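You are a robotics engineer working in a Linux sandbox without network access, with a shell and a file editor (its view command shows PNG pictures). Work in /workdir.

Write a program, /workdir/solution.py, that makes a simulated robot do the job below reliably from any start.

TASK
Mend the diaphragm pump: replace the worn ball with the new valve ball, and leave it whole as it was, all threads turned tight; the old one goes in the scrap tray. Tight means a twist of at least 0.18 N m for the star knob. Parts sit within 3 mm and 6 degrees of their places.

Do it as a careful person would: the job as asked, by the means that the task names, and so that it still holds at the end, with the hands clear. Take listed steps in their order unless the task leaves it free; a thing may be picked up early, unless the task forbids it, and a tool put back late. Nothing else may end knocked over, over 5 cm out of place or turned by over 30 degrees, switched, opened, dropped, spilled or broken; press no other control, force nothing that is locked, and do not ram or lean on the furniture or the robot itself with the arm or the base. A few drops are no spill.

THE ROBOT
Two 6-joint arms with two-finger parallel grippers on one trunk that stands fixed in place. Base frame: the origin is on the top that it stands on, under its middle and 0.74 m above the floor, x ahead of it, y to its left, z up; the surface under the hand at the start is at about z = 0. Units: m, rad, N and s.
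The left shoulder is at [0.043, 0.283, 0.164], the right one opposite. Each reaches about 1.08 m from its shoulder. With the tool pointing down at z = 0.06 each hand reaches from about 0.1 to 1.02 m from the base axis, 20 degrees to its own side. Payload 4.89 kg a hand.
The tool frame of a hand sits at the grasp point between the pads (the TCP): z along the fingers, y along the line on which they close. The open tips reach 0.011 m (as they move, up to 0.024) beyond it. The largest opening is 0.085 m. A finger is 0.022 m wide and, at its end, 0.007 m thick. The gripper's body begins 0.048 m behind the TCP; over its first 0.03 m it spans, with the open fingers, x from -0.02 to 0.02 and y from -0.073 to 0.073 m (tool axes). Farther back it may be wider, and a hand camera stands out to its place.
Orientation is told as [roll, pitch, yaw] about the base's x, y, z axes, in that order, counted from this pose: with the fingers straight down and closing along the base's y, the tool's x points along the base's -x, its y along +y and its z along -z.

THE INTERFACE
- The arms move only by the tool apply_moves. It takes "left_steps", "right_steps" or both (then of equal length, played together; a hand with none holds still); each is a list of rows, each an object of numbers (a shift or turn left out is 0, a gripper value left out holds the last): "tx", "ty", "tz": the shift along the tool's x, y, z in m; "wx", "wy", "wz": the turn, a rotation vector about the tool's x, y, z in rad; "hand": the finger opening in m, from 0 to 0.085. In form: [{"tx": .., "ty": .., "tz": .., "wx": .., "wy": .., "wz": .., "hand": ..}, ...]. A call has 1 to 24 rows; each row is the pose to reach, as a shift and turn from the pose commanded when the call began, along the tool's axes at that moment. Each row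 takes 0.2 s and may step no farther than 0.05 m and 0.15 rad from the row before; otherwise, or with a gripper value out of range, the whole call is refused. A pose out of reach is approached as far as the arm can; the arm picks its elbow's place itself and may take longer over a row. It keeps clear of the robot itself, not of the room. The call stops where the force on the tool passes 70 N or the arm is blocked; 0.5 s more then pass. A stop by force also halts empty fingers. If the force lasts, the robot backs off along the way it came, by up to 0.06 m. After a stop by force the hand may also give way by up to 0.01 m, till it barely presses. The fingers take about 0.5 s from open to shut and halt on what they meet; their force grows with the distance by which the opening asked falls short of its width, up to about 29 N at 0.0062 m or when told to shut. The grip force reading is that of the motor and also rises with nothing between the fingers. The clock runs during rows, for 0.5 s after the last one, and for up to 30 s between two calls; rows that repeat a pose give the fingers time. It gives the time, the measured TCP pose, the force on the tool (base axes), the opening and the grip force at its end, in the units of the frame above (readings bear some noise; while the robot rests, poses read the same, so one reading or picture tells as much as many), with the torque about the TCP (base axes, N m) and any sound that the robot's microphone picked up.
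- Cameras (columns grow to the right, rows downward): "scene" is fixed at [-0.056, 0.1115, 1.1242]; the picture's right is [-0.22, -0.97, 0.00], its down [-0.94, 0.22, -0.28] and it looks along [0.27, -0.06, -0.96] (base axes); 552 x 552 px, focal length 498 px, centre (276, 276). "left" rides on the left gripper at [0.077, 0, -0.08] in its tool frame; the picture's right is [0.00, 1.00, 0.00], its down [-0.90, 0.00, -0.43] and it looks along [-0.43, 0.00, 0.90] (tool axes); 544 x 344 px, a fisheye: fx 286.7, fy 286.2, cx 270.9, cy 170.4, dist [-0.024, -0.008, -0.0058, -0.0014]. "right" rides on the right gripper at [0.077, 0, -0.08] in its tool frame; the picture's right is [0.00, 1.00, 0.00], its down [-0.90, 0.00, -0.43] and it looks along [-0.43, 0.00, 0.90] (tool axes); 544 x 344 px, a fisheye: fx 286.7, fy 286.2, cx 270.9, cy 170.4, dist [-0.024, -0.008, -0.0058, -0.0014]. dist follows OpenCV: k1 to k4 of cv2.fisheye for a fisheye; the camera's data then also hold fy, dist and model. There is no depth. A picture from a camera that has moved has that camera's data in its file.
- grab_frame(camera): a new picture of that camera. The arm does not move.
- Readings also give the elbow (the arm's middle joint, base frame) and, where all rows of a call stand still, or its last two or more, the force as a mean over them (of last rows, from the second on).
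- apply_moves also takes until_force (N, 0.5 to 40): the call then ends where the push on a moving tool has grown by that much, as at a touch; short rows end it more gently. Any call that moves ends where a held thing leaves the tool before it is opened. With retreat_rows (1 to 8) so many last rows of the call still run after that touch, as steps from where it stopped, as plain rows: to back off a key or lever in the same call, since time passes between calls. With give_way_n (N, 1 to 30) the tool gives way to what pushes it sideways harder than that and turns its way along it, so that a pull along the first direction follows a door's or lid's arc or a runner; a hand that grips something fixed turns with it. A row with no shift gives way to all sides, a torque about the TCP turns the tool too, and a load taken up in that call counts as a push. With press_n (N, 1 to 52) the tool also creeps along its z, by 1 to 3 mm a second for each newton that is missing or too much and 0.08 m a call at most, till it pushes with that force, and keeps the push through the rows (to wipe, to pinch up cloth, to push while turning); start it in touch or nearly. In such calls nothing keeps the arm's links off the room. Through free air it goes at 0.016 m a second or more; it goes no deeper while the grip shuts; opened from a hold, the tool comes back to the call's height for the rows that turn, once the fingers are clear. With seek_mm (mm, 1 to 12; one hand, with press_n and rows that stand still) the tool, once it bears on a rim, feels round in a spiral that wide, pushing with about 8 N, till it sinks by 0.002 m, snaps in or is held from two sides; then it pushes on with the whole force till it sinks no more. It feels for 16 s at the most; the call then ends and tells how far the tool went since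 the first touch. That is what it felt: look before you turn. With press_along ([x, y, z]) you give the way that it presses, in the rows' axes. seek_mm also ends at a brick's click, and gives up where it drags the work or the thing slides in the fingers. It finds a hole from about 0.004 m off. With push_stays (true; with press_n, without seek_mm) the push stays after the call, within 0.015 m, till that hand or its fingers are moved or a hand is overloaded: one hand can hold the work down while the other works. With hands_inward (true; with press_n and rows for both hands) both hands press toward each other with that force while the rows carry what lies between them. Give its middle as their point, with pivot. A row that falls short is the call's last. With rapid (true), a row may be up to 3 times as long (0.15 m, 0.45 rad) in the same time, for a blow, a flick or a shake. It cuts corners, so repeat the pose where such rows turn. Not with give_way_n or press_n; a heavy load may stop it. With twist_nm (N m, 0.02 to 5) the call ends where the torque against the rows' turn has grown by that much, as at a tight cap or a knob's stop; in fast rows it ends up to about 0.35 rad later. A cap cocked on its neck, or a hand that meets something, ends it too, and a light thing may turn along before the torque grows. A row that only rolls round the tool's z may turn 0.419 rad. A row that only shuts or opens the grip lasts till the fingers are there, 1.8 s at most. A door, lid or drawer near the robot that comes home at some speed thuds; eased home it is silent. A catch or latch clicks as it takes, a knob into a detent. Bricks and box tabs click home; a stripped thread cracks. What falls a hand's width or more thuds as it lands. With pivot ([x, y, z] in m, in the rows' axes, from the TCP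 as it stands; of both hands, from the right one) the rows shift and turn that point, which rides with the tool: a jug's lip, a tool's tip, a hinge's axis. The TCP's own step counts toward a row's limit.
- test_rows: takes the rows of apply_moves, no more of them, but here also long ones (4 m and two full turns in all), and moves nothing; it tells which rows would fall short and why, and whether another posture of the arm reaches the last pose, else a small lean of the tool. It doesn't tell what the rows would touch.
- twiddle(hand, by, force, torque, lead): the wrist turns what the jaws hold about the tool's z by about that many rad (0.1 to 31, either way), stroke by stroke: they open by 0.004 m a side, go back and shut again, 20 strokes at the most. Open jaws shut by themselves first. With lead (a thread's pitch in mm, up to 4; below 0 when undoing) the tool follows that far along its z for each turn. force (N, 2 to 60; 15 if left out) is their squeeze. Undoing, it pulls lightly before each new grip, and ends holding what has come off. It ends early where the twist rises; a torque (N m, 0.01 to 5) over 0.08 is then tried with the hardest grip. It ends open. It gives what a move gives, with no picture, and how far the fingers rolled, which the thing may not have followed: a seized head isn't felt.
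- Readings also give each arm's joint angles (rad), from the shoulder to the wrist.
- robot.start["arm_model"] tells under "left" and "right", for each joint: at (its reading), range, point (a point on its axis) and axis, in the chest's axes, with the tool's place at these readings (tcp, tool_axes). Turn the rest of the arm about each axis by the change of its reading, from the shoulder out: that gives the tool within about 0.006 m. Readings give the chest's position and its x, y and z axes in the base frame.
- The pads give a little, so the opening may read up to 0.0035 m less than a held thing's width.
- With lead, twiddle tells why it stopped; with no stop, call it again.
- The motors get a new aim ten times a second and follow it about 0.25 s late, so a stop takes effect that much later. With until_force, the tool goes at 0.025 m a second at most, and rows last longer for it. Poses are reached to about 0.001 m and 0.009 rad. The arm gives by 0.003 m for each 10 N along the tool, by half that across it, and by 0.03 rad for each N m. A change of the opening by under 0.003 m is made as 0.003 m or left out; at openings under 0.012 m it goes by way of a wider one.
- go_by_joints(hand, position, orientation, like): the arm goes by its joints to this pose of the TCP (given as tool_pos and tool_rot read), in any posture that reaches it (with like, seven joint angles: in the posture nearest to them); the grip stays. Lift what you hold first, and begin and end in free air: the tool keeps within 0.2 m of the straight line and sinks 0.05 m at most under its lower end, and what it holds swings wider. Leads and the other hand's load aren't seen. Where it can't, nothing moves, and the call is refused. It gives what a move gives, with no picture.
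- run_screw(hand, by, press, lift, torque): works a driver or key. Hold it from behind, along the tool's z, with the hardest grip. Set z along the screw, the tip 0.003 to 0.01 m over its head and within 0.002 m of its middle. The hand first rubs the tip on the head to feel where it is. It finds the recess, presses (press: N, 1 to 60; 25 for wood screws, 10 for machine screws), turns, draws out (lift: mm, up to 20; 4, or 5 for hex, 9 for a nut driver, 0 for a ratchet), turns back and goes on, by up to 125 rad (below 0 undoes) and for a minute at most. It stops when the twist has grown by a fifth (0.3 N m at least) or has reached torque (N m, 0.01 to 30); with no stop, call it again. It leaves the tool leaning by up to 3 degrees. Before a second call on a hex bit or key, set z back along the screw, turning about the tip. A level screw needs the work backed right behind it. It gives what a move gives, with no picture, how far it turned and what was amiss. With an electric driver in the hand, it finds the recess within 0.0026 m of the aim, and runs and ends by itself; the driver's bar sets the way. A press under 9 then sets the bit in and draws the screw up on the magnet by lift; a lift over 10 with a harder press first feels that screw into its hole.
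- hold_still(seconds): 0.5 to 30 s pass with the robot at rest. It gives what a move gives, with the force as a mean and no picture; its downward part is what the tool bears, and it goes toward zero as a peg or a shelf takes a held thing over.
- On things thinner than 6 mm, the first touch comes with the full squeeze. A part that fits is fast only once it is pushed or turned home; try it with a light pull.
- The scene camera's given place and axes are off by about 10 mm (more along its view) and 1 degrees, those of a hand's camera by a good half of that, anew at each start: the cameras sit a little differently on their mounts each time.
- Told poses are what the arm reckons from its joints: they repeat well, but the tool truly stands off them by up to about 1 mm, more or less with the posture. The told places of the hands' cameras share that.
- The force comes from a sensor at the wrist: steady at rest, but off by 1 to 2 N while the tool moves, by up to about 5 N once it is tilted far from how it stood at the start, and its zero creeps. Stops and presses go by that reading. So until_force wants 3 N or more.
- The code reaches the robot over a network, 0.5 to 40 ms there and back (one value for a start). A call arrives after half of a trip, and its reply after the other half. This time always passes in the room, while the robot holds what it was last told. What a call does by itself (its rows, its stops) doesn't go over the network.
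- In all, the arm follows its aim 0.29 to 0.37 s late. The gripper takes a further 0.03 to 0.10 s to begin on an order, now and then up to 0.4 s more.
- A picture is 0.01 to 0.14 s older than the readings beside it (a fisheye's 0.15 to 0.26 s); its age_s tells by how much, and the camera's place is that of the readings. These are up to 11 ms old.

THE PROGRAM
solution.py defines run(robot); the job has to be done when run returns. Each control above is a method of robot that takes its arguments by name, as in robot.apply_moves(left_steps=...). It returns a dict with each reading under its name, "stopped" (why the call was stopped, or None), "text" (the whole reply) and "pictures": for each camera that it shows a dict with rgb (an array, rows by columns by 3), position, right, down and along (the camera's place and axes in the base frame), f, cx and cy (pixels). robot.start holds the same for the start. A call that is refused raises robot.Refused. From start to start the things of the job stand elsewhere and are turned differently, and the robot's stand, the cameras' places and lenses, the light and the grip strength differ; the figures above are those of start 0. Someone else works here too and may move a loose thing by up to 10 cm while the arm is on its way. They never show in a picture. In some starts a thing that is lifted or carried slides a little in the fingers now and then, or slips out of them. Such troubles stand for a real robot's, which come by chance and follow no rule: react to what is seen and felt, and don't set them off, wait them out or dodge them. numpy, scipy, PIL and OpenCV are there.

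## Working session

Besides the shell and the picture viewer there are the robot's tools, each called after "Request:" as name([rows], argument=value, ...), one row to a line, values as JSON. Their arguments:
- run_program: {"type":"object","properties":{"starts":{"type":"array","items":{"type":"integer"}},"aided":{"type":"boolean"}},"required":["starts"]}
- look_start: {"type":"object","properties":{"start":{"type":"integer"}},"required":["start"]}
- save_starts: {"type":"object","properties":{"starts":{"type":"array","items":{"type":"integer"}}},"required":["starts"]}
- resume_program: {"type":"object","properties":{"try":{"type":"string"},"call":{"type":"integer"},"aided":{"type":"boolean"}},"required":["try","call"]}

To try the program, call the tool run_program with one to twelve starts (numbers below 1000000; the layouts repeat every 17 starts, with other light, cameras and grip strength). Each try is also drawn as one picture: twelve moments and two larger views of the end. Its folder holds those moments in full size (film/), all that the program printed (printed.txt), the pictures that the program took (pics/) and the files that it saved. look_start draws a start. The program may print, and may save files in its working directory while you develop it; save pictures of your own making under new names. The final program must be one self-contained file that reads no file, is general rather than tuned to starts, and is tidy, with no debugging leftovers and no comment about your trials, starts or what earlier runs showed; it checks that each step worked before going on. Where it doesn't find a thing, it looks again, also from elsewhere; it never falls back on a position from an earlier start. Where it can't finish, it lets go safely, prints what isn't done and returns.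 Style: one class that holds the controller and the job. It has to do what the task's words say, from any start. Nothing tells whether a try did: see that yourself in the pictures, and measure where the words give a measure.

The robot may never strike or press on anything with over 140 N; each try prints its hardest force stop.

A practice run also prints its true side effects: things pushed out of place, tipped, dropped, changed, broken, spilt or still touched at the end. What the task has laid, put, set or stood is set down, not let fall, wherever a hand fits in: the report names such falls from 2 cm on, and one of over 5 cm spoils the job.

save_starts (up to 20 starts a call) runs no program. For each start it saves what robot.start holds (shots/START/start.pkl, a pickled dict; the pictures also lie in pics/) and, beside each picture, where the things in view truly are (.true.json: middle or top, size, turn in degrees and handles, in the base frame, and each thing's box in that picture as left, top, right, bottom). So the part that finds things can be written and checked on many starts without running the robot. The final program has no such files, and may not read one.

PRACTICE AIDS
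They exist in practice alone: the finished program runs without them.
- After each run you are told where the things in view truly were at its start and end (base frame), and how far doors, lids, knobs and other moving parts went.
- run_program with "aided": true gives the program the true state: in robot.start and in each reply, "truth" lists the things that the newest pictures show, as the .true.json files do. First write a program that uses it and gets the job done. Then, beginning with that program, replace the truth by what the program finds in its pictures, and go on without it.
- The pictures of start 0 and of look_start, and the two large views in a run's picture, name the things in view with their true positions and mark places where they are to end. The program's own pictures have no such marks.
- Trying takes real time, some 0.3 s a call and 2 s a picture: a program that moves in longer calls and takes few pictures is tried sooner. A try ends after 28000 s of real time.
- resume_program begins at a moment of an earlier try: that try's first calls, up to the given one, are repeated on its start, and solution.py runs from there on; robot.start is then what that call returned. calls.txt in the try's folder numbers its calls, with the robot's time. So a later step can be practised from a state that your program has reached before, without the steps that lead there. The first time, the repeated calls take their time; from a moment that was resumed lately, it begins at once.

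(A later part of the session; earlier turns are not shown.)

```bash
cd /workdir && cat src/b_vision.py src/c_motion.py
```

```text
# -------------------------------------------------------------------- pictures

def ramp(values, low, high):
    return np.clip((values - low) / (high - low), 0, 1)


def tones(rgb):
    """For each pixel the logarithms of its warmth (red over blue), tint (purple over green) and lightness."""
    log = np.log(cv2.GaussianBlur(rgb.astype(np.float32), (0, 0), 0.9) + 8)
    return log @ np.array([[1, 0, -1], [0.5, -1, 0.5], [1 / 3, 1 / 3, 1 / 3]], np.float32).T


def colour_maps(tone):
    """How much each pixel shows of each colour, given its tones counted from the bench's; solid is all but bench."""
    warm, tint, light = np.moveaxis(tone, -1, 0)
    solid = np.maximum(ramp(tint, 0.008, 0.048), ramp(np.abs(warm), 0.1, 0.3))
    bench_near = cv2.dilate(np.exp(light) * (1 - solid), np.ones((7, 7))) + 1e-3
    solid = np.maximum(solid, ramp(np.exp(light) / bench_near, 0.9, 0.2))
    red = ramp(tint, 0.2, 0.38)
    grey = solid * ramp(np.abs(warm), 0.35, 0.2) * (1 - red)
    return {'solid': solid, 'grey': grey, 'white': grey * ramp(light, -0.8, -0.25), 'red': red,
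            'dark': solid * ramp(light, 0, -0.6) * (1 - red), 'brown': ramp(warm, 0.2, 0.45) * (1 - red),
            'brass': ramp(warm + 0.4 * light, 0.1, 0.3) * (1 - red), 'shade': ramp(light, 0.8, -2.2)}


def masked(view, pixels):
    """The view with NaN in its colour maps at these pixels."""
    maps = {colour: np.where(pixels, np.nan, shares).astype(np.float32) for colour, shares in view.maps.items()}
    return SimpleNamespace(**{**vars(view), 'maps': maps})


def lens(view, points):
    """The pixels at which points, given in the camera's axes, appear."""
    radius = np.hypot(points[..., 0], points[..., 1]) + 1e-9
    angle = np.minimum(np.arctan2(radius, points[..., 2]), 1.4)
    bent = angle * np.polyval(np.r_[view.dist[::-1], 1], angle ** 2)
    return (points[..., :2] * (bent / radius)[..., None] * view.focal + view.centre).astype(np.float32)


def sample(image, pixels):
    """The image at a table of pixels; NaN outside it."""
    return cv2.remap(image, pixels, None, cv2.INTER_LINEAR, borderValue=(np.nan,) * 4)


def mean_seen(values, axis=None):
    """The mean over what isn't NaN; 0 where all is."""
    return np.nansum(values, axis=axis) / np.maximum((~np.isnan(values)).sum(axis=axis), 1)


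def rim(block, spacing=0.01):
    """Points along the outline of a convex block, given in the camera's axes, and the outward directions there."""
    flat = block[:, :2] / np.maximum(block[:, 2:], 0.01)
    corners = block[cv2.convexHull(flat.astype(np.float32), returnPoints=False)[:, 0]]
    sides = np.roll(corners, -1, 0) - corners
    outward = np.cross(sides, corners)
    size = np.linalg.norm(outward, axis=1) + 1e-12
    run = np.r_[0, np.cumsum(size / (corners ** 2).sum(axis=1))]
    stations = np.linspace(0, run[-1], 3 + int(run[-1] / spacing), endpoint=False)
    side, share = np.divmod(np.interp(stations, run, np.arange(len(run))), 1)
    side = side.astype(int)
    return corners[side] + sides[side] * share[:, None], (outward / size[:, None])[side]


def silhouette(view, rims):
    marks = np.zeros(view.size, np.float32)
    for points, _ in rims:
        cv2.fillPoly(marks, [np.round(lens(view, points) * 8).astype(np.int32)], 1, shift=3)
    return marks


def edges(view, blocks, colour, reach):
    """Search the picture up to reach pixels across the outline of blocks that are given in the camera's axes.

    For each visible point of the outline this gives the point, its outward direction in pixels a metre, how many
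    pixels farther out the best edge lies, that edge's strength, and how solid and how coloured it is just inside.
    Last comes the share of the outline that lies in the picture.
    """
    rims = [rim(block) for block in blocks]
    points, outward = map(np.concatenate, zip(*rims))
    pixel = np.linalg.norm(points, axis=1, keepdims=True) / view.focal[0]
    middle = reach + 3
    steps = np.arange(-middle, middle + 1)
    across = lens(view, points[:, None] + (outward * pixel)[:, None] * steps[:, None])
    solid, coloured, shade = profiles = np.array([sample(view.maps[key], across) for key in ('solid', colour, 'shade')])
    visible = sample(silhouette(view, rims), across[:, middle + 2:middle + 4]).max(axis=1) < 0.3
    visible &= ~np.isnan(solid[:, middle - 3:middle + 4]).any(axis=1)
    of_solid, of_colour, of_shade = np.nan_to_num(
        profiles[..., :-4] + profiles[..., 1:-3] - profiles[..., 3:-1] - profiles[..., 4:]) / 2.4
    before_other_things = 0.5 * np.tanh(15 * np.abs(of_shade)) * np.nan_to_num(solid[:, 4:])
    drop = np.max([of_solid, of_colour, (of_solid + of_colour) * 0.6, before_other_things], axis=0)
    best = (drop[:, 1:-1] - 0.3 * np.abs(steps[3:-3]) / reach).argmax(axis=1) + 1
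    before, peak, after = (drop[np.arange(len(best)), best + k] for k in (-1, 0, 1))
    miss = best - reach - 1 + np.clip((after - before) / np.maximum(2 * (2 * peak - before - after), 1e-3), -1, 1)
    found = points, outward / pixel, miss, peak * (peak > 0.25), solid[:, middle - 3], coloured[:, middle - 3]
    return *(values[visible] for values in found), np.mean(~np.isnan(solid[:, middle]))


class PumpMender:
    """Holds the arms' controller, the eyes and the job."""

    def __init__(self, robot):
        self.robot = robot
        self.now = robot.start
        self.arms = {hand: {key: np.array(value, float) for key, value in robot.start['arm_model'][hand].items()}
                     for hand in SIDE}
        self.aim = {hand: self.measured(hand) for hand in SIDE}      # what the arm was last told, as a transform
        self.at = {hand: self.measured_pose(hand) for hand in SIDE}  # the same as a pose
        self.hand = 'right'                                          # the hand at work; the other one waits aside
        self.held = None                                             # the name of what it holds
        self.in_hand = np.eye(4)                                     # where that sits, in the hand frame
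        self.balked = []                                             # poses at which the jaws did not get a part
        self.vouched = np.eye(4)                                     # a place that two searches have agreed on
        self.hitches = 0                                             # how often an arm was stopped on its way
        self.where = {'stand': np.eye(4)}                            # the places of all known things
        self.pump_for = {}                                           # the pump's place as each arm reckons it
        self.mount = {hand: np.eye(4) for hand in SIDE}              # corrections to the cameras' told places
        self.bench_tone = {}                                         # the bench's colour in each camera
        self.bench = self.bare = np.zeros((MAP, MAP), np.uint8)      # maps of the bench, and of where it is bare

    # ---------------------------------------------------------------- readings and rows

    def call(self, control, **arguments):
        """Use one of the robot's controls; give the reason why it didn't run to its end, or None."""
        self.now = getattr(self.robot, control)(**arguments)
        return self.now['stopped'] or ('out of reach' if 'hand out of reach' in self.now['text'] else None)

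    def read(self, name, hand=None):
        return np.array(self.now[f'{hand or self.hand}_{name}'], float)

    def measured(self, hand):
        roll, pitch, yaw = self.read('tool_rot', hand)
        return frame(*self.read('tool_pos', hand), yaw, pitch) @ rigid(turn=(roll, 0, 0))

    def measured_pose(self, hand):
        joints = self.read('joint angles', hand)
        return pose_of(self.measured(hand), SIDE[hand] * (joints[6] - joints[0]))

    def holds(self, name):
        least, most = GRIP[KIND[name]].widths
        return least < self.read('gripper_width') < most

    def book(self, pose, aim=None, free=False):
        """Book the pose that a move was sent to, and raise InterruptedError if the held part has slipped out.

        The readings correct the booking in free air, and replace it when they are far from it.
        """
        aim = frame(*pose) if aim is None else aim
        miss = np.linalg.inv(aim) @ self.measured(self.hand)
        if np.linalg.norm(miss[:3, 3]) > 0.004 or np.linalg.norm(turn_of(miss)) > 0.03:
            pose, aim = self.measured_pose(self.hand), aim @ miss
        elif free:
            aim = aim @ rigid(miss[:3, 3] * 0.75, turn_of(miss) * 0.3)
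        self.at[self.hand], self.aim[self.hand] = np.array(pose), aim
        if self.held and self.read('gripper_width') < 0.006:
            raise InterruptedError(f'the {self.held} slipped out')

    def rows(self, poses):
        start = np.linalg.inv(self.aim[self.hand] @ FLIP)
        steps = [start @ frame(*pose) @ FLIP for pose in poses]
        return [dict(zip(('tx', 'ty', 'tz', 'wx', 'wy', 'wz'), map(float, np.r_[step[:3, 3], turn_of(step)])))
                for step in steps]

    def send(self, rows, **limits):
        return self.call('apply_moves', **{self.hand + '_steps': rows}, **limits)

    def follow(self, poses, free=True):
        """Run through the poses; tell whether the hand got to the last one."""
        for first in range(0, len(poses), 20):
            batch = poses[first:first + 20]
            rows = self.rows(batch)
            parts = min(5, 1 + int(np.linalg.norm([rows[0][key] for key in ('wx', 'wy', 'wz')]) / 0.14))
            lead_in = [{key: value * part / parts for key, value in rows[0].items()} for part in range(1, parts)]
            stopped = self.send(lead_in + rows)
            self.book(batch[-1], free=free and not stopped)
            if np.linalg.norm(self.at[self.hand] - batch[-1]) > (0.005 if stopped else 0.04):
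                return False
        return True

    def slide(self, goal, step=0.012, free=True):
        return self.follow(line(self.at[self.hand], goal, step) or [goal], free)

    def settle(self, goal):
        """Go to a near pose and trim out what the joints' friction leaves of a sideways miss."""
        for _ in range(3):
            self.slide(goal)
            if np.linalg.norm(self.read('tool_pos')[:2] - goal[:2]) < 0.0006:
                break

    def feel(self, goal, force=3, step=0.0015):
        """Go straight toward goal until something is touched; give the way that was left, or None without a touch."""
        start = self.at[self.hand]
        poses = line(start, goal, step)
        for first in range(0, len(poses), 24):
            batch = poses[first:first + 24]
            if self.send(self.rows(batch), until_force=force):
                way = goal[:3] - start[:3]
                share = (self.read('tool_pos') - start[:3]) @ way / (way @ way)
                self.book(start + (goal - start) * share)
                return (1 - share) * np.linalg.norm(way)
            self.book(batch[-1])
        return None

    def spin(self, angle, lead=0., **limits):
        """Roll the hand about its fingers (clockwise from above is positive), following a thread of pitch lead."""
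        count = max(1, int(np.ceil(abs(angle) / 0.41)))
        turns = angle * np.arange(1, count + 1) / count
        stopped = self.send([{'wz': float(a), 'tz': float(a * lead / TURN)} for a in turns], **limits)
        if stopped or 'press_n' in limits:
            now = self.measured_pose(self.hand)
            angle, sink = self.at[self.hand][3] - now[3], self.at[self.hand][2] - now[2]
        else:
            sink = angle * lead / TURN
        self.book(self.at[self.hand] - [0, 0, sink, angle, 0], self.aim[self.hand] @ frame(z=-sink, yaw=-angle),
                  free=not (lead or limits or stopped))
        return stopped

    def jaws(self, opening):
        self.send([{'hand': float(opening)}])

    # ---------------------------------------------------------------- planning

    def posture(self, pose, joints=None):
        """Joint angles and joint places that put the hand at pose, or None where the arm can't."""
        arm, goal = self.arms[self.hand], frame(*pose) @ FLIP
        chest = np.array(self.robot.start['chest position'])
        joints = (arm['at'] if joints is None else joints).copy()
        joints[6] = joints[0] + SIDE[self.hand] * pose[3]
        for _ in range(25):
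            chain, points, axes = rigid(chest), [], []
            for point, axis, angle in zip(arm['point'], arm['axis'], joints - arm['at']):
                points.append(carry(chain, point))
                axes.append(chain[:3, :3] @ axis)
                link = rigid(turn=axis * angle)
                link[:3, 3] = point - link[:3, :3] @ point
                chain = chain @ link
            tcp = carry(chain, arm['tcp'])
            miss = np.r_[goal[:3, 3] - tcp, turn_of(goal[:3, :3] @ (chain[:3, :3] @ arm['tool_axes'].T).T)]
            if np.linalg.norm(miss) < 0.002:
                low, high = arm['range'].T
                inside = (joints > low + 0.05) & (joints < high - 0.05) | (low == high)
                return (joints, np.array(points)) if inside.all() else None
            jacobian = np.r_[np.cross(axes, tcp - np.array(points)).T, np.transpose(axes)]
            change = jacobian.T @ np.linalg.solve(jacobian @ jacobian.T + 1e-5 * np.eye(6), miss)
            joints += change * min(1, 0.5 / np.abs(change).max())
        return None

    def from_base(self, hand, points):
        """How far points lie from the axis of this arm's base."""
        return np.linalg.norm(points[..., :2] - self.arms[hand]['point'][0][:2], axis=-1)

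    def obstacles(self, without=None):
        """The planes of all known things' blocks, and the index of each block's first plane."""
        blocks = [planes @ np.linalg.inv(place) for name, place in self.where.items() if name not in (self.held, without)
                  for planes in PLANES[KIND[name]]]
        return np.concatenate(blocks), np.cumsum([0] + [len(planes) for planes in blocks[:-1]])

    def arm_fits(self, poses, obstacles):
        """Whether the arm can take these poses with its elbow, forearm and wrist clear of all things."""
        joints = None
        for pose in poses:
            posture = self.posture(pose, joints)
            if posture is None:
                return False
            joints, points = posture
            bends = np.r_[[points[3] + points[1] - points[0]], points[3:6], [backed(pose, 0.242)[:3]]]
            links = np.concatenate([np.linspace(a, b, 5) for a, b in zip(bends, bends[1:])])
            if gap(np.c_[links, np.full(len(links), 0.06)], obstacles) < 0.005:
                return False
        return True

    def routes(self, goal, margin=0.015):
        """The corner poses of clear ways to goal: back along the fingers, across by a point between, and in again.

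        The hand changes level at that point, so that a load goes as low as it can.
        """
        start, obstacles = self.at[self.hand], self.obstacles()
        spheres = hand_spheres(float(self.read('gripper_width')))
        if self.held:
            load = carry(self.in_hand, np.concatenate(BULK[KIND[self.held]])[::3])
            spheres = np.r_[spheres, np.c_[load, np.zeros(len(load))]]

        def clear(a, b, least=margin):
            return gap(placed(spheres, [a] + self.leg(a, b, 0.015)), obstacles) >= least

        def levels(end):
            least = min(margin, gap(placed(spheres, [end]), obstacles) - 0.002)
            stops = [backed(end, back) for back in np.arange(0, 0.5, 0.025)]
            legs = itertools.takewhile(lambda leg: leg[1][2] < 0.47 and clear(*leg, least), zip(stops, stops[1:]))
            return [end] + [top for _, top in legs]

        def crossing(stops, via, floor):
            legs = ([stop, np.r_[via[:2], stop[2], via[3:]]] for stop in stops if stop[2] >= floor)
            return next((leg for leg in legs if clear(*leg)), None)

        def effort(way):
            corners = np.array([start] + way)[:, :3]
            return np.linalg.norm(np.diff(corners, axis=0), axis=1) @ (1 + (3 if self.held else -0.5) * corners[1:, 2])

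        rise, descent = levels(start), levels(goal)
        bow = [start] + self.leg(start, np.r_[goal[:2], start[2], goal[3:]], 0.01)
        for radius, floor in itertools.product((0, 0.08, 0.16), (0, 0.3)):
            ways = []
            for share, detour in itertools.product((0, 0.25, 0.5, 0.75, 1) if radius == 0 else (0.5,),
                                                   ring(radius, 0, 8 if radius else 1)):
                via = bow[round(share * (len(bow) - 1))] + np.r_[detour, 0, 0]
                there, back = crossing(rise, via, floor), crossing(descent, via, floor)
                if there and back and clear(there[1], back[1]):
                    ways.append(there + back[::-1] + [goal])
            yield from (way for way in sorted(ways, key=effort) if self.arm_fits(self.along(way, 0.05, 0.4), obstacles))

    def leg(self, start, goal, step, turn=0.12):
        """Poses from start (left out) to goal: in a bow round the arm's base if they are level, else straight."""
        if abs(goal[2] - start[2]) > 1e-6:
            return line(start, goal, step, turn)
        base, inward = complex(*self.arms[self.hand]['point'][0][:2]), -1j * SIDE[self.hand]
        rays = [(complex(*pose[:2]) - base) / inward for pose in (start, goal)]
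        reach = max(map(abs, rays))
        polar = line(*[np.r_[abs(ray), reach * np.angle(ray), pose[2:]] for ray, pose in zip(rays, (start, goal))], step, turn)
        spots = [base + inward * pose[0] * np.exp(1j * pose[1] / reach) for pose in polar]
        return [np.r_[spot.real, spot.imag, pose[2:]] for spot, pose in zip(spots, polar)]

    def along(self, way, step, turn=0.12):
        return [pose for a, b in zip([self.at[self.hand]] + way, way) for pose in self.leg(a, b, step, turn)]

    def shortfall(self, way):
        """Ask the robot whether its arm can go this way and keep clear of the robot itself; give its objection, or None."""
        rows, keys = self.rows(self.along(way, 0.2, 0.8)[-24:] or way), ('wx', 'wy', 'wz')
        for before, row in zip(rows, rows[1:]):     # count the turn on past half a turn
            last, turn = np.array([before[key] for key in keys]), np.array([row[key] for key in keys])
            other = turn * (1 - TURN / max(np.linalg.norm(turn), 1e-9))
            if np.linalg.norm(other - last) < np.linalg.norm(turn - last):
                row.update(zip(keys, map(float, other)))
        text = self.robot.test_rows(**{self.hand + '_steps': rows})['text']
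        return text if 'fall short' in text else None

    def venture(self, poses):
        """Follow the poses; where the arm doesn't get through, come back the same way."""
        passed = [self.at[self.hand]] + poses
        if self.follow(poses):
            return True
        self.hitches += 1
        reached = np.argmin(np.linalg.norm((passed - self.at[self.hand]) * [1, 1, 1, 0.1, 0.1], axis=1))
        self.follow(self.along(passed[:max(reached, 1)][::-1], 0.04))
        if self.hitches > 6:
            raise RuntimeError('the arms keep being stopped on their way')
        return False

    def travel(self, goal, then=()):
        """Go to goal by a clear way, provided that the poses then can be reached from there; tell whether that worked."""
        if self.posture(goal) is None:
            return False
        near = np.linalg.norm(goal - self.at[self.hand]) < 0.015
        for way in [[goal]] if near else itertools.islice(self.routes(goal), 30):
            objection = self.shortfall(way + list(then))
            if not objection:
                return self.venture(self.along(way, 0.015 if self.held else 0.04))
            if 'no clear posture' in objection:
                break
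        return False

    def withdraw(self):
        """Bring the working hand up and aside, where it is out of the other's way."""
        aside = np.array([0.42, 0.42 * SIDE[self.hand], 0.42, 0, 0])
        if not self.travel(aside):
            self.slide(np.r_[self.at[self.hand][:2], 0.42, self.at[self.hand][3:]], 0.02)
            if not self.travel(aside):
                raise RuntimeError(f'the {self.hand} hand finds no way aside')

    def use(self, hand):
        """Make this hand the working one, and take the pump to be where its arm reckons it."""
        if hand != self.hand:
            self.withdraw()
            self.hand = hand
            if hand in self.pump_for:
                self.move_pump(self.pump_for[hand])

    def move_pump(self, place):
        shift = place @ np.linalg.inv(self.where['pump'])
        for name in [name for name in self.where if name == 'pump' or self.on_top(name)]:
            self.where[name] = shift @ self.where[name]

    def on_pump(self, y, z):
        return self.where['pump'] @ frame(y=y, z=z)

    def on_top(self, name):
        return self.where[name][2, 3] > DECK - 0.02

    def hands_for(self, *places):
        """The hands that may work at these places: the one that holds something, else both, the nearer one first."""
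        middle = np.mean([place[1, 3] for place in places])
        return [self.hand] if self.held else sorted(SIDE, key=lambda hand: -SIDE[hand] * middle - 0.005 * (hand == self.hand))

    def workable(self, name, options):
        """Of (cost, pose) options for the hand at a part, poses that are clear and differ enough, the best first."""
        spheres, obstacles = hand_spheres(GRIP[KIND[name]].opening), self.obstacles(without=name)
        options = sorted(options, key=lambda option: option[0])
        offered = [] if self.held else list(self.balked)
        for first in range(0, len(options), 400):
            ranked = []
            for cost, pose in options[first:first + 400]:
                room = gap(placed(spheres, [backed(pose, back) for back in np.linspace(0, HOVER, 4)]), obstacles)
                cost += max(0, 0.28 - self.from_base(self.hand, backed(pose, 0.242))) - min(room, 0.025)
                ranked += [(cost + 0.001 * abs(yaw - self.at[self.hand][3]), np.r_[pose[:3], yaw, pose[4]])
                           for yaw in (pose[3] + np.pi) % TURN + np.array([-3, -1, 1]) * np.pi
                           if room > 0.002 and abs(yaw) < 4.5]
            for _, pose in sorted(ranked, key=lambda option: option[0]):
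                if all((np.abs(pose - other) > [0.01, 0.01, 0.01, 0.35, 0.15]).any() for other in offered):
                    if self.arm_fits([pose, backed(pose, HOVER)], obstacles):
                        offered.append(pose)
                        yield pose

    def hover(self, name, options, hands, height=HOVER):
        """Bring the first hand that can over the best of options(); give its working pose, or None."""
        opening = GRIP[KIND[name]].opening
        for hand in hands:
            self.use(hand)
            if not self.held and abs(self.read('gripper_width') - opening) > 0.003:
                self.jaws(opening)
            for pose in itertools.islice(self.workable(name, options()), 60):
                if self.travel(backed(pose, height), then=[backed(pose, -0.006)]):
                    return pose
        return None
```

```bash
cd /workdir && cat src/d_sight.py
```

```text
    # ---------------------------------------------------------------- seeing

    def look(self):
        """A view from the working hand: its camera, and colour maps that are NaN where they tell nothing."""
        self.call('hold_still', seconds=0.5)
        if self.now['clock'] > PATIENCE:
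            raise RuntimeError('it takes too long')
        picture = self.robot.grab_frame(camera=self.hand)['pictures'][self.hand]
        left, _, right = np.linalg.svd(np.transpose([picture['right'], picture['down'], picture['along']]))
        view = SimpleNamespace(hand=self.hand, eye=rigid(picture['position']), size=picture['rgb'].shape[:2],
                               focal=np.array([picture['f'], picture['fy']]), dist=np.array(picture['dist']),
                               centre=np.array([picture['cx'], picture['cy']]))
        view.eye[:3, :3] = left @ right
        tone = tones(picture['rgb'])
        view.maps = colour_maps(tone - self.tone_of_bench(view, tone))
        return masked(view, self.hidden(view))

    def covered(self, view, blocks):
        """The pixels that these blocks cover."""
        return silhouette(view, [rim(carry(self.to_camera(view), block)) for block in blocks]) > 0

    def hidden(self, view):
        """The pixels that tell nothing: the lens's border, the fingers with their load, and the leaflet's drawings."""
        blocks = finger_blocks(float(self.read('gripper_width')))
        if self.held:
            blocks += [carry(self.in_hand, block) for block in BULK[KIND[self.held]]]
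        marks = self.covered(view, [carry(self.measured(self.hand), block) for block in blocks])
        marks = cv2.dilate(marks.astype(np.uint8), np.ones((11, 11))) > 0
        if 'leaflet' in self.where:
            in_front = self.covered(view, [carry(self.where['pump'], box(0.025, 0.12, DECK, 0.18))])
            marks |= self.covered(view, [carry(self.where['leaflet'], block) for block in SHAPE['leaflet']]) & ~in_front
        from_centre = np.linalg.norm(np.moveaxis(np.indices(view.size), 0, -1) - view.centre[::-1], axis=-1)
        return marks | (from_centre > view.focal[0])

    def tone_of_bench(self, view, tone):
        """The bench's tones in a picture. A camera's first picture tells them by the greener half of what is below it."""
        if view.hand not in self.bench_tone:
            below = np.array([ring(radius, 0, 60, *view.eye[:2, 3]) for radius in np.arange(0.02, 0.3, 0.01)])
            pixels = sample(tone, lens(view, carry(self.to_camera(view), below))).reshape(-1, 3)
            self.bench_tone[view.hand] = np.median(pixels[pixels[:, 1] < np.nanpercentile(pixels[:, 1], 40)], axis=0)
        bench, pixels = self.bench_tone[view.hand], tone[::4, ::4].reshape(-1, 3)
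        pixels = pixels[pixels[:, 2] > np.median(pixels[:, 2]) - 0.3]
        for _ in range(3):
            alike = (np.abs(pixels - bench)[:, :2] < [0.06, 0.02]).all(axis=1)
            if alike.sum() > 200:
                bench = np.median(pixels[alike], axis=0)
        return bench

    def to_camera(self, view, mount=None):
        return np.linalg.inv(view.eye @ (mount or self.mount)[view.hand])

    def probe(self, views, colour, points):
        """How much of the colour each view shows at a table of points; NaN where it doesn't see them."""
        return np.array([sample(view.maps[colour], lens(view, carry(self.to_camera(view), points))) for view in views])

    def plan(self, views, colour, z):
        """The views redrawn as maps of the level z."""
        x, y = (np.indices((MAP, MAP)) - MAP // 2) * CELL
        return self.probe(views, colour, np.dstack([x, y, np.full_like(x, z)]))

    def map_bench(self, views):
        """Mark where any view shows bare bench; the bench as a whole is the hull of its largest bare stretch."""
        bare = (np.fmin.reduce(self.plan(views, 'solid', 0)) < 0.25).astype(np.uint8)
        self.bare = cv2.morphologyEx(bare, cv2.MORPH_OPEN, np.ones((3, 3)))
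        stretches, _ = cv2.findContours(cv2.morphologyEx(bare, cv2.MORPH_OPEN, np.ones((13, 13))),
                                        cv2.RETR_EXTERNAL, cv2.CHAIN_APPROX_SIMPLE)
        if not stretches:
            raise RuntimeError('the cameras do not show the bench')
        self.bench = cv2.fillConvexPoly(np.zeros_like(bare), cv2.convexHull(max(stretches, key=cv2.contourArea)), 1)
        self.bare &= self.bench

    def place_wall(self):
        """The wall rises from that long side of the bench which is farther from the pump."""
        corners = cv2.boxPoints(cv2.minAreaRect(((np.argwhere(self.bench) - MAP // 2) * CELL).astype(np.float32)))
        centre, middles = corners.mean(axis=0), (corners + np.roll(corners, 1, axis=0)) / 2
        long_sides = sorted(middles, key=lambda middle: np.linalg.norm(middle - centre))[:2]
        back = max(long_sides, key=lambda middle: np.linalg.norm(middle - self.where['pump'][:2, 3]))
        self.where['wall'] = frame(*back, 0, np.arctan2(*(back - centre)[::-1]))
        self.bench &= 1 - footprint('wall', self.where['wall'], MAP)

    def scan(self, views, name, colour, ground, level=0.):
        """Likely places of a thing on a map of its ground: where its footprint has the colour and is set off all round."""
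        kind = KIND[name]
        filled = np.fmin.reduce(self.plan(views, 'solid', level + 0.012))
        evidence = filled * mean_seen(self.plan(views, colour, level + 0.012), axis=0)
        seen = (ground > 0) & ~np.isnan(filled)
        if not seen.any():
            return []
        evidence = np.where(seen, evidence, np.median(evidence[seen])).astype(np.float32)
        size = 2 * int(np.abs(np.concatenate(SHAPE[kind])[:, :2]).max() * 1.3 / CELL) + 13
        yaws = [0.] if kind in ('ball', 'knob') else np.radians(np.arange(-90, 90, 5))
        scores = []
        for yaw in yaws:
            inside = footprint(kind, frame(yaw=yaw), size)
            around = cv2.dilate(inside, None, iterations=5) - cv2.dilate(inside, None, iterations=2)
            scores.append(cv2.filter2D(evidence, -1, inside / inside.sum() - around / around.sum()))
        best, turn = np.max(scores, axis=0) * seen, np.argmax(scores, axis=0)
        taken = [place for other, place in self.where.items() if other != name and KIND[other] == kind]
        spots = []
        while best.max() > (0.05 if level else 0.12) and len(spots) < (2 if level else 6):
            row, column = np.unravel_index(best.argmax(), best.shape)
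            cv2.circle(best, (int(column), int(row)), max(8, size // 8), 0, -1)
            spot = frame((row - MAP // 2) * CELL, (column - MAP // 2) * CELL, level, yaws[turn[row, column]])
            if all(apart(spot, place) > 0.025 for place in taken):
                spots.append(spot)
        return spots

    def past(self, views, names):
        """The views without what these things' upright parts cover of them."""
        blocks = [carry(self.where[name], block) for name in names if name in self.where
                  for block in SHAPE[KIND[name]] if block[:, 2].max() > PLATE]
        return [masked(view, self.covered(view, blocks)) for view in views]

    def guesses(self, views, name):
        """Where a thing may lie, each with the views to try it on: on the bench first, then on top of other things."""
        kind, colour = KIND[name], COLOUR[name]
        if kind not in GRIP:
            yield from ((views, spot) for spot in self.scan(views, name, colour, self.bench))
            return
        low = self.past(views, {'stand', 'pump', 'manifold'} - {name})
        ground = cv2.morphologyEx(self.bare, cv2.MORPH_DILATE if kind == 'ball' else cv2.MORPH_CLOSE, None, iterations=5)
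        spots = self.scan(self.past(low, ['tray']), name, colour if kind == 'ball' else 'solid', ground & self.bench)
        for other, level in ('pump', PLATE), ('tray', TRAY_FLOOR), ('rest', REST_TOP):
            for tone in (('brown', 'shade') if kind == 'knob' else (colour,)) * (other in self.where):
                spots += self.scan(low, name, tone, footprint(other, self.where[other], MAP), level)
        yield from ((low, spot) for spot in spots)
        on_deck = {'ball': itertools.product((-0.011, 0.011), np.linspace(-0.1, 0.1, 17)),
                   'manifold': [(-0.018, 0), (0.018, 0)]}.get(kind, [])
        yield from ((views, self.where['pump'] @ frame(x, y, DECK)) for x, y in on_deck)

    def fit(self, views, name, place, slack, reaches=(10, 6, 3, 2)):
        """Move a thing's outline onto the edges in the views; give the fit's quality, the place and the cameras' mounts.

        slack is how far the place may be off, along and about the base's axes. The closed pump, being large and
        fixed, also serves to correct the mounts.
        """
        blocks, mount = SHAPE[KIND[name]], dict(self.mount)
        slack = np.r_[slack, np.tile(MOUNT_SLACK, 2) * (name == 'pump')]
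        if name == 'pump':
            blocks = blocks + [block + [0, 0, DECK] for block in SHAPE['manifold']]
        if KIND[name] == 'ball':
            slack[3:6] = 0
        moved = np.zeros(18)
        for reach in reaches:
            equations, matched, missing = [], [], [0]
            for view in views:
                to_camera = self.to_camera(view, mount)
                points, outward, miss, strength, solid, coloured, in_picture = edges(
                    view, [carry(to_camera @ place, block) for block in blocks], COLOUR[name], reach)
                arms = points - carry(to_camera, place[:3, 3])
                of_place = np.c_[outward @ to_camera[:3, :3], np.cross(arms, outward) @ to_camera[:3, :3]]
                of_mount = [-np.c_[outward, np.cross(points, outward)] * (hand == view.hand) for hand in SIDE]
                equations.append(np.c_[np.hstack([of_place, *of_mount]) * slack, miss, strength])
                if len(miss) > 10:
                    matched.append(np.mean((np.abs(miss) < 1.5) * ramp(strength, 0.2, 0.5))
                                   * ramp(coloured.mean(), 0.05, 0.25) * min(1, in_picture / 0.7))
                    missing.append(np.mean(solid < 0.3))
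            equations, step = np.concatenate(equations), np.zeros(18)
            rows, miss, strength = equations[:, :18], equations[:, 18], equations[:, 19]
            for _ in range(4):
                weights = strength / (1 + ((miss - rows @ step) / (0.3 * reach)) ** 2) / 4
                step = np.linalg.solve(rows.T @ (rows * weights[:, None]) + np.eye(18), rows.T @ (weights * miss) - moved)
            moved += step
            shift, turn, *of_mounts = np.split(step * slack, [3, 6, 12])
            place = rigid(place[:3, 3] + shift, turn) @ rigid(-place[:3, 3]) @ place
            mount = {hand: mount[hand] @ rigid(change[:3], change[3:]) for hand, change in zip(SIDE, of_mounts)}
        counted = max(min(2, len(views)), len(views) // 3)
        quality = sum(sorted(matched)[-counted:]) / counted - max(missing)
        if name in KNOBS:
            quality -= 0.5 * self.miscoloured(views, place)
        return SimpleNamespace(quality=quality, place=place, mount=mount)

    def miscoloured(self, views, place):
        """How far the views belie that a knob at this place shows a brass neck and a black star."""
        on_neck, on_star = [], []
        for view in views:
            blocks = [carry(place, block) for block in SHAPE['knob']]
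            neck, star = self.covered(view, blocks[:1]), self.covered(view, blocks[1:])
            from_above = carry(np.linalg.inv(place), view.eye[:3, 3])[2] > 0
            on_neck.append(1 - view.maps['brass'][neck & ~(star & from_above)])
            on_star.append(np.maximum(view.maps['brass'], view.maps['red'])[star & (from_above | ~neck)])
        on_neck, on_star = np.concatenate(on_neck), np.concatenate(on_star)
        neck_shows = min(1, 8 * len(on_neck) / max(len(on_star), 1))
        return neck_shows * ramp(mean_seen(on_neck), 0.4, 1) + ramp(mean_seen(on_star), 0.15, 0.7)

    def homes(self, name):
        """The free places on the pump where a part of this kind belongs."""
        kind = KIND[name]
        if kind == 'ball' and not self.on_top('manifold'):
            places = [self.on_pump(end * SEAT, SEAT_LEVEL) for end in (-1, 1)]
        elif kind == 'knob':
            places = [self.on_pump(KNOBS[name] * STUD, SLEEVE_TOP)]
        else:
            places = [self.on_pump(0, DECK)] if kind == 'manifold' else []
        others = [place for other, place in self.where.items() if other != name and KIND[other] == kind]
        return [place for place in places if all(apart(place, other) > 0.01 for other in others)]

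    def at_home(self, name, place):
        return any(apart(place, home) < 0.012 for home in self.homes(name))

    def is_home(self, name):
        return self.at_home(name, self.where[name]) and upright(self.where[name])

    def confirm(self, views, name, place):
        """The place of a thing if the views from above it show it at or close by this one, else None.

        On the pump a ball is known by its colour, and the manifold by the dark hole of its port.
        """
        def seen(colour, radius, z):
            return mean_seen(self.probe(views, colour, carry(place, ring(radius, z))[None]))

        kind, at_home = KIND[name], self.at_home(name, place)
        views = [view for view in views if view.eye[2, 3] - place[2, 3] > 0.6 * apart(view.eye, place) or not at_home]
        if not views:
            return None
        if at_home and kind == 'ball':
            return place if seen(COLOUR[name], 0.008, -0.005) > 0.65 else None
        if at_home and kind == 'manifold':
            return place if seen('shade', 0.004, 0.054) - seen('shade', 0.0115, 0.054) > 0.2 else None
        fits = [self.fit(views, name, place @ frame(yaw=k * NOTCH / 2), ON_STUD if at_home else FLAT)
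                for k in ((0, -1, 1, 2) if kind == 'knob' else (0,))]
        best = max(fits, key=lambda fit: fit.quality)
        return best.place if best.quality > (FAIR_FIT if at_home else 0.25) else None

    def locate(self, name, views):
        """The best fit of a thing to the views, in its place on the pump or however it lies."""
        kind, best = KIND[name], SimpleNamespace(quality=0, place=None)
        if not views:
            return best
        for home in self.homes(name):
            place = self.confirm(views, name, home)
            if place is not None:
                return SimpleNamespace(quality=1, place=place, mount=self.mount)
        rests = [frame(yaw=np.radians(yaw), tilt=np.radians(tilt)) for tilt, yaws in RESTS.get(kind, [(0, (0,))]) for yaw in yaws]
        middle = np.concatenate(SHAPE[kind]).mean(axis=0) * [0, 0, 1]
        rests = [rigid([*-carry(rest, middle)[:2], -lowest(kind, rest)]) @ rest for rest in rests]
        others = [place for other, place in self.where.items() if other != name and KIND[other] == kind]
        for telling, spot in self.guesses(views, name):
            fits = sorted((self.fit(telling, name, spot @ rest, FLAT) for rest in rests), key=lambda fit: -fit.quality)
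            for flat in fits[:2 * (kind in GRIP)]:      # it may lean on something
                loose = self.fit(telling, name, flat.place, LOOSE)
                loose.quality -= 0.12
                fits += [loose] if lowest(kind, loose.place) > spot[2, 3] - 0.003 else []
            fits = [fit for fit in fits if all(apart(fit.place, other) > 0.02 for other in others)]
            best = max([best] + fits, key=lambda fit: fit.quality)
            if kind in GRIP and best.quality > 0.9:
                break
        return best

    def find(self, name, views):
        """Book a thing's place if the views show it clearly; tell whether they do."""
        fit = self.locate(name, views)
        if fit.quality >= GOOD_FIT[KIND[name]]:
            self.where[name], self.mount = fit.place, fit.mount
        return fit.quality >= GOOD_FIT[KIND[name]]

    def look_round(self, spot, hands):
        """Views of a spot from three sides, taken from as near above it as the first hand that can gets."""
        stands = [np.r_[spot[:2] + shift[:2], z] for z in (0.25, 0.33, 0.42) for radius in (0, 0.08, 0.16, 0.24)
                  for shift in ring(radius, 0, 8 if radius else 1)]
        stands.sort(key=lambda stand: np.linalg.norm(stand[:2] - spot[:2]) + stand[2])
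        views = []
        for hand in hands:
            self.use(hand)
            middle = SIDE[hand] * -abs(np.arctan2(*(spot[:2] - self.arms[hand]['point'][0][:2])[::-1]))
            yaws = sorted(middle + np.array([-1, 0, 1]) * TURN / 3, reverse=bool(self.at[hand][3] > middle))
            for yaw in yaws:
                poses = (np.r_[stand, yaw, 0] for stand in stands if self.from_base(hand, stand) > 0.27)
                poses = (pose for pose in poses if gap(placed(hand_spheres(0.085), [pose]), self.obstacles()) > 0.02)
                if any(self.travel(pose) for pose in itertools.islice(poses, 25)):
                    views.append(self.look())
            if len(views) > 1:
                break
        return views

    def search(self, name):
        """Look for a thing round where it was last known, then all over the bench, and go over whatever looks like it.

        The longer the search takes, the poorer a likeness will do.
        """
        last = self.where.get(name, frame(0.2))[:2, 3]
        grid = (np.argwhere(self.bench[20::66, 20::66]) * 66 + 20 - MAP // 2) * CELL
        spots = [last] + sorted(grid, key=lambda spot: np.linalg.norm(spot - last))
        visited, best = [], SimpleNamespace(quality=0)
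        while spots:
            spot = spots.pop(0)
            if any(np.linalg.norm(spot - other) < 0.07 for other in visited):
                continue
            visited.append(spot)
            fit = self.locate(name, self.look_round(spot, self.hands_for(frame(*spot))))
            if fit.quality >= FAIR_FIT and all(np.linalg.norm(fit.place[:2, 3] - other) > 0.07 for other in visited):
                spots.insert(0, fit.place[:2, 3])
                continue
            best = max(best, fit, key=lambda fit: fit.quality)
            if best.quality >= max(FAIR_FIT, GOOD_FIT[KIND[name]] - 0.02 * len(visited)):
                self.where[name], self.mount = best.place, best.mount
                return
        raise RuntimeError(f'the {name} is nowhere to be seen')

    def look_again(self, name):
        """See whether a thing is where it is taken to be, and correct its place; if it isn't, search for it."""
        taken_for = self.where[name]
        place = self.confirm([self.look()], name, taken_for)
        if place is None and apart(taken_for, self.vouched) > 0:
            self.search(name)
            if apart(taken_for, self.where[name]) < 0.005:
                self.vouched = self.where[name]
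            return False
        if place is not None and not self.at_home(name, place):
            self.where[name] = place
        self.vouched = np.eye(4)
        return True

    def survey(self):
        """One try at looking over the bench, calibrating both hands' cameras on the pump, and finding all things."""
        views = []
        for hand, side in SIDE.items():
            self.use(hand)
            for x, y, quarters in (0.17, 0.18, 0), (0.22, 0.24, -1), (0.24, 0.12, -2):
                if self.travel(np.array([x, y * side, 0.42, quarters * side * TURN / 4, 0])):
                    views.append(self.look())
        if not views:
            raise RuntimeError('no hand gets over the bench')
        self.map_bench(views)
        if 'pump' not in self.where and not self.find('pump', views):
            self.search('pump')
        self.where['manifold'] = self.on_pump(0, DECK)
        self.find('leaflet', views)
        for hand in 'right', 'left':
            views += self.look_round(self.where['pump'][:2, 3], [hand])
            fit = self.fit([view for view in views if view.hand == hand], 'pump', self.where['pump'], FLAT, (14, 10, 6, 3, 2, 2))
            if fit.quality < GOOD_FIT['pump']:
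                self.pump_for, self.where = {}, {'stand': self.where['stand']}
                self.search('pump')
                return False
            self.pump_for[hand], self.mount = fit.place, fit.mount
            self.move_pump(fit.place)
        self.map_bench(views)
        self.place_wall()
        for name in 'leaflet', 'rest':
            self.find(name, views)
        for name in [name for name in (*KNOBS, 'tray', 'new ball') if not self.find(name, views)]:
            self.search(name)
        return True
```

```bash
cd /workdir && cat src/e_job.py
```

```text
    # ---------------------------------------------------------------- taking and putting

    @staticmethod
    def righting(in_hand):
        """The tilt of the hand at which a part that sits so in it stands upright."""
        return -np.arctan2(in_hand[0, 2], in_hand[2, 2])

    def held_straight(self):
        """Whether the held part can go onto the pump as it sits in the jaws."""
        straight = np.linalg.norm(self.in_hand[:2, 2]) < 0.04 and np.linalg.norm(self.in_hand[:2, 3]) < 0.001
        return self.holds(self.held) and (straight or KIND[self.held] == 'ball')

    def take_poses(self, name):
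        """(cost, pose) for the hand round a part; one that lies over is best taken so that it can be stood up."""
        kind, place = KIND[name], self.where[name]
        grip = GRIP[kind]
        pad, floor = finger_blocks(np.mean(grip.widths))[0], lowest(kind, place) + 0.002
        holds = [(0, place @ hold) for hold in (grip.standing if upright(place) else grip.lying)]
        if not upright(place):
            middle = carry(place, np.array([0, 0, grip.middle]))
            holds += [(1, frame(*middle, pose_of(place)[3] + np.radians(yaw))) for yaw in grip.rough]
        for (rough, hold), half, tilt in itertools.product(holds, (0, np.pi), TILTS):
            pose = backed(np.r_[hold[:3, 3], pose_of(hold)[3] + half, tilt], grip.depth)
            pose[2] += max(0, floor - carry(frame(*pose), pad)[:, 2].min())
            righting = self.righting(np.linalg.inv(frame(*pose)) @ place)
            cost = rough + 0.02 * abs(tilt)
            if kind != 'ball' and not rough:
                cost += 0.05 * (abs(tilt) > 0.01) * upright(place) + 0.02 * abs(righting)
                cost += 0.3 * abs(righting - np.clip(righting, TILTS[0], TILTS[-1]))
            if abs(hold[2, 1]) < 0.35:
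                yield cost, pose

    def put_poses(self, places):
        """(cost, pose) for the hand with the held part at one of the places, the better the more upright the part is."""
        kind = KIND[self.held]
        symmetry = GRIP[kind].symmetry
        tilts = [np.clip(self.righting(self.in_hand), TILTS[0], TILTS[-1])]
        if kind == 'ball':
            tilts = np.radians([0, -15, 15, -30, 30])
        elif not self.held_straight():
            tilts += list(TILTS)
        for tilt, k in itertools.product(tilts, range(symmetry)):
            part = frame(tilt=tilt) @ self.in_hand
            if kind == 'manifold' and abs(part[2, 1]) > 0.15:
                continue
            cost = 0.02 * abs(tilt) + 0.03 * k * (kind == 'manifold') + 0.3 * np.arccos(min(part[2, 2], 1)) * (kind != 'ball')
            drop, heading = lowest(kind, part), pose_of(part)[3]
            for rank, place in enumerate(places):
                yaw = pose_of(place)[3] - heading + k * TURN / symmetry
                x, y, _ = place[:3, 3] - carry(frame(yaw=yaw), part[:3, 3])
                yield cost + 0.003 * rank, np.array([x, y, place[2, 3] - BALL * (kind == 'ball') - drop, yaw, tilt])

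    def free_places(self, name, near, hands, ample=0.025):
        """Places on bare bench where one of these hands can set a part down, the best first: near, and with ample room."""
        kind, free = KIND[name], self.bare & self.bench
        for other, place in self.where.items():
            if other != name and (other == 'manifold' or not other.endswith(name)):
                free[cv2.dilate(footprint(KIND[other], place, MAP), None, iterations=14 * (KIND[other] == 'ball')) > 0] = 0
        room = cv2.distanceTransform(free, cv2.DIST_L2, 5) * CELL
        peril = cv2.GaussianBlur(1. - self.bench, (0, 0), 0.1 / CELL)[::3, ::3]     # of a dropped part rolling off the bench
        spots = (np.moveaxis(np.indices((MAP, MAP)), 0, -1)[::3, ::3] - MAP // 2) * CELL
        reached = np.any([(self.from_base(hand, spots) > 0.28) & (spots[..., 1] * SIDE[hand] > -0.06) for hand in hands], axis=0)
        found, places = [], []
        for turn in np.radians([0, -30, 30, -60, 60, 90] if kind == 'manifold' else [0]):
            yaw = pose_of(near)[3] + turn
            around = cv2.erode(room, footprint(kind, frame(yaw=yaw), 81))[::3, ::3]
            cost = np.linalg.norm(spots - near[:2, 3], axis=-1) - 3 * np.minimum(around, ample)
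            cost += 0.05 * abs(turn) if kind == 'manifold' else peril
            fits = reached & (around > 0.015)
            found += [(cost, *spot, yaw) for cost, spot in zip(cost[fits], spots[fits])]
        for _, x, y, yaw in sorted(found)[:3000]:
            place = frame(x, y, BALL * (kind == 'ball'), yaw)
            if len(places) < 25 and all(np.abs(place - other).max() > 0.025 + 0.002 * len(places) for other in places):
                places.append(place)
        return places

    def take(self, name, bound_for):
        """One try at seeing a part from close by, closing the jaws on it and lifting it."""
        pose = self.hover(name, lambda: self.take_poses(name), self.hands_for(self.where[name], bound_for))
        if pose is None:
            self.balked = []
            self.search(name)
            return False
        in_hand = np.linalg.inv(frame(*pose)) @ self.where[name]
        if not self.look_again(name):
            return False
        seen = pose_of(self.where[name] @ np.linalg.inv(in_hand), pose[3])
        if np.linalg.norm((seen - pose) * [1, 1, 1, 0.02, 0]) > 0.003:
            return False
        threaded = name in KNOBS and self.is_home(name)
        if threaded:
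            seen[:2] = self.homes(name)[0][:2, 3]
            least, most = self.stroke_ends(seen)
            self.spin(self.at[self.hand][3] - least)
            seen[3] = least
        self.settle(backed(seen, 0.035))
        if (self.feel(seen, force=4, step=0.003) or 0) < 0.003:
            self.jaws(0)
            gripped = self.holds(name) or not upright(self.where[name]) and self.read('gripper_width') > 0.008
            if gripped and (not threaded or self.unscrew(name, most - least)):
                self.held, self.in_hand = name, in_hand
        if not self.held:
            self.balked.append(pose)
            self.jaws(GRIP[KIND[name]].opening)
        self.slide(backed(self.at[self.hand], 0.018 if self.held and name != 'manifold' else HOVER), 0.01)
        return self.held == name

    def put(self, places, onto=None):
        """One try at setting the held part down by touch at one of the places; tell whether the hand got there."""
        name = self.held
        height = HOVER if onto or name == 'manifold' else 0.025
        pose = self.hover(name, lambda: self.put_poses(places), [self.hand], height)
        if pose is None:
            return False
        if onto:
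            taken_for = self.where[onto]
            if not self.look_again(onto) or apart(taken_for, self.where[onto]) > 0.006:
                return True
        over_studs = name == 'manifold' and pose[2] > DECK
        self.settle(backed(pose, HOVER if over_studs else 0.025))
        above = (self.feel(backed(pose, -0.006)) or 0) - 0.006
        if over_studs and above > 0.003:
            self.send([{}], press_n=8, **({'seek_mm': 4} if above > 0.03 else {}))
            self.book(self.measured_pose(self.hand), self.measured(self.hand))
            above = self.at[self.hand][2] - pose[2]
        straight = self.held_straight()
        if above < 0.018:
            place = frame(*pose) @ self.in_hand
            self.held, self.where[name] = None, rigid(place[:3, 3]) if KIND[name] == 'ball' else place
            self.jaws(GRIP[KIND[name]].opening)
        self.slide(backed(pose, HOVER))
        if self.held:
            return False
        if straight:
            self.look_again(name)
        else:
            self.search(name)
        return True

    def set_aside(self, near):
        if not self.put(self.free_places(self.held, near, [self.hand], 0.025 if self.held_straight() else 0.08)):
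            self.bare[cv2.dilate(footprint(KIND[self.held], self.aim[self.hand] @ self.in_hand, MAP), None) > 0] = 0

    def bring(self, name, place, onto=None):
        """One try at getting a part to place(); if this hand or this hold won't do, it is set down to be taken anew."""
        if self.held == name or self.take(name, place()):
            if not (self.held_straight() and self.put([place()], onto)):
                self.set_aside(place())

    # ---------------------------------------------------------------- the knobs

    def stroke_ends(self, pose):
        """The least and the greatest yaw that the wrist can turn to at pose, in steps that meet the knob alike."""
        ends = []
        for way in (-1, 1):
            end = pose
            while True:
                beyond = end + [0, 0, 0, way * (NOTCH + 0.04), 0]
                if self.posture(beyond) is None or self.shortfall([pose, beyond]):
                    break
                end = end + [0, 0, 0, way * NOTCH, 0]
            ends.append(end[3])
        return ends

    def on_thread(self):
        """Try the knob in the jaws with a light pull."""
        pose = self.at[self.hand]
        if self.feel(backed(pose, 0.006), force=5, step=0.001) is None:
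            return False
        self.slide(pose, free=False)
        return True

    def unscrew(self, name, stroke):
        """Undo the knob in the jaws stroke by stroke; tell whether it came off."""
        pose = self.at[self.hand]
        for _ in range(14):
            self.spin(-stroke, PITCH)
            if not self.on_thread():
                return True
            self.jaws(GRIP['knob'].opening)
            self.spin(stroke)
            self.settle(np.r_[pose[:2], self.at[self.hand][2], pose[3:]])
            self.jaws(0)
            if not self.holds(name):
                break
        return False

    def start_thread(self, top):
        """Set the held knob on the top of a stud and turn it till it holds; give the turn made, or None."""
        pose = self.hover(self.held, lambda: self.put_poses([top]), [self.hand], 0.02)
        if pose is None:
            return None
        least, pose[3] = self.stroke_ends(pose)
        for shift in np.r_[np.zeros((2, 3)), ring(0.002, 0, 5)]:
            self.spin(self.at[self.hand][3] - pose[3])
            tried = pose + np.r_[shift, 0, 0]
            self.settle(backed(tried, 0.015))
            self.feel(backed(tried, -0.006))
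            self.spin(pose[3] - least, press_n=4)
            if self.on_thread():
                return pose[3] - least
            self.slide(backed(self.at[self.hand], 0.025))
        return None

    def screw_on(self, name):
        """One try at getting a knob onto its stud, running it down and tightening it."""
        grip, top = GRIP['knob'], lambda: self.on_pump(KNOBS[name] * STUD, STUD_TOP)
        if self.held != name and not self.take(name, top()):
            return False
        if not self.held_straight():
            self.set_aside(top())
            return False
        turned = self.start_thread(top())
        if not turned:
            self.set_aside(top())
            if not self.held:
                self.search(name)
            return False
        self.held, self.where[name] = None, self.homes(name)[0]
        free_turn = (STUD_TOP - SLEEVE_TOP) / PITCH * TURN - TURN / 2
        x, y, z = top()[:3, 3] + [0, 0, grip.standing[0][2, 3] + grip.depth]
        while True:
            self.jaws(grip.opening)
            least, most = self.stroke_ends(self.at[self.hand])
            self.spin(self.at[self.hand][3] - most)
            self.settle(np.array([x, y, z - turned / TURN * PITCH, most, 0]))
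            stroke = min(most - least, NOTCH * ((free_turn - turned) // NOTCH))
            if stroke < 1:
                break
            self.jaws(0)
            if self.spin(stroke, PITCH, twist_nm=0.2):
                free_turn = turned
            turned += most - self.at[self.hand][3]
        for _ in range(5):
            stopped = self.call('twiddle', hand=self.hand, by=31., force=20, lead=PITCH * 1000, torque=TIGHT)
            self.book(self.measured_pose(self.hand), self.measured(self.hand))
            if stopped:
                break
        run_down = z - self.at[self.hand][2] > STUD_TOP - SLEEVE_TOP - 0.003
        self.slide(backed(self.at[self.hand], HOVER))
        if run_down and 'rose to the torque' in (stopped or ''):
            return self.look_again(name) or self.is_home(name)
        self.search(name)
        return False

    # ---------------------------------------------------------------- the job

    def keep_room(self):
        """Find all things, and keep the knobs off the best place for the manifold."""
        self.persist(self.survey)
        for place in self.free_places('manifold', self.where['pump'], SIDE)[:1]:
            self.where['room for the manifold'] = place
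        return True

    def take_off(self, name):
        """One try at getting a knob or the manifold off the pump and onto the bench."""
        home = self.homes(name)[0]
        if self.held != name and not self.on_top(name):
            return True
        bound_for = self.where.pop('room for the manifold', home) if name == 'manifold' else home
        if self.held == name or self.take(name, bound_for):
            self.set_aside(home)
        return False

    def find_balls(self, names=('worn ball', 'sound ball')):
        views = self.look_round(self.where['pump'][:2, 3], [self.hand, *SIDE])
        for name in [name for name in names if not self.find(name, views)]:
            self.search(name)
        return True

    def scrap(self):
        """One try at getting the worn ball into the tray."""
        in_tray = np.linalg.inv(self.where['tray']) @ self.where['worn ball']
        if not self.held and (np.abs(in_tray[:3, 3]) < [0.036, 0.056, 0.025]).all():
            return True
        self.bring('worn ball', lambda: self.where['tray'] @ frame(z=TRAY_FLOOR + BALL), onto='tray')
        return False

    def fill_seats(self):
        """One try at getting a white ball into each seat."""
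        for name in 'new ball', 'sound ball':
            if self.held == name or not (self.held or self.is_home(name)):
                self.bring(name, lambda: self.homes(name)[0])
                return False
        return True

    def manifold_is_down(self):
        """Touch the top of the manifold's port to see whether it lies flat on the pump."""
        pose = self.hover('manifold', lambda: self.take_poses('manifold'), [self.hand, *SIDE])
        if pose is None:
            return False
        self.jaws(0)
        top = np.r_[pose[:2], DECK + np.concatenate(SHAPE['manifold'])[:, 2].max() - fingertip(0), pose[3:]]
        self.settle(backed(top, 0.028))
        above = (self.feel(backed(top, -0.006)) or 0) - 0.006
        self.slide(backed(pose, HOVER))
        return abs(above) < 0.003

    def close_pump(self):
        """One try at getting the manifold back over two seated balls."""
        if self.held != 'manifold' and self.on_top('manifold'):
            if self.is_home('manifold') and self.manifold_is_down():
                return True
            self.persist(self.take_off, 'manifold')
        if not self.held:
            self.find_balls(('new ball', 'sound ball'))
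        if self.held == 'manifold' or self.persist(self.fill_seats):
            self.bring('manifold', lambda: self.homes('manifold')[0])
        return False

    def persist(self, step, *arguments):
        """Try a step until it tells that it has worked. A part that slips out on the way is looked for anew."""
        for _ in range(20):
            try:
                if step(*arguments):
                    return True
            except InterruptedError as slip:
                print(slip)
                name, self.held = self.held, None
                self.where[name] = frame(*self.at[self.hand][:2])
                self.search(name)
        raise RuntimeError('too many tries')

    def let_go(self):
        """Set down what is held, at a free place or else right where it is, and get clear."""
        if self.held:
            with contextlib.suppress(InterruptedError, RuntimeError, self.robot.Refused):
                self.set_aside(self.aim[self.hand])
        pose = self.at[self.hand]
        if self.held:
            self.held = None
            self.feel(np.r_[pose[:2], 0.02, pose[3:]])
        self.jaws(0.05)
        self.slide(pose)
        self.withdraw()

    def mend(self):
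        steps = [('find the things', self.keep_room),
                 *[(f'take off the {name}', self.take_off, name) for name in (*KNOBS, 'manifold')],
                 ('tell the worn ball from the sound one', self.find_balls),
                 ('put the worn ball in the scrap tray', self.scrap),
                 ('put the new ball in its seat', self.fill_seats),
                 ('put the manifold back', self.close_pump),
                 *[(f'screw the {name} tight', self.screw_on, name) for name in KNOBS]]
        try:
            while steps:
                self.persist(*steps[0][1:])
                steps.pop(0)
            print('The pump is mended.')
        except (RuntimeError, self.robot.Refused) as trouble:
            print(f'Gave up: {trouble}. Not done:', '; '.join(step[0] for step in steps))
        try:
            self.let_go()
        except (RuntimeError, self.robot.Refused) as trouble:
            print(f'The hands may not be clear: {trouble}')


def run(robot):
    PumpMender(robot).mend()
```

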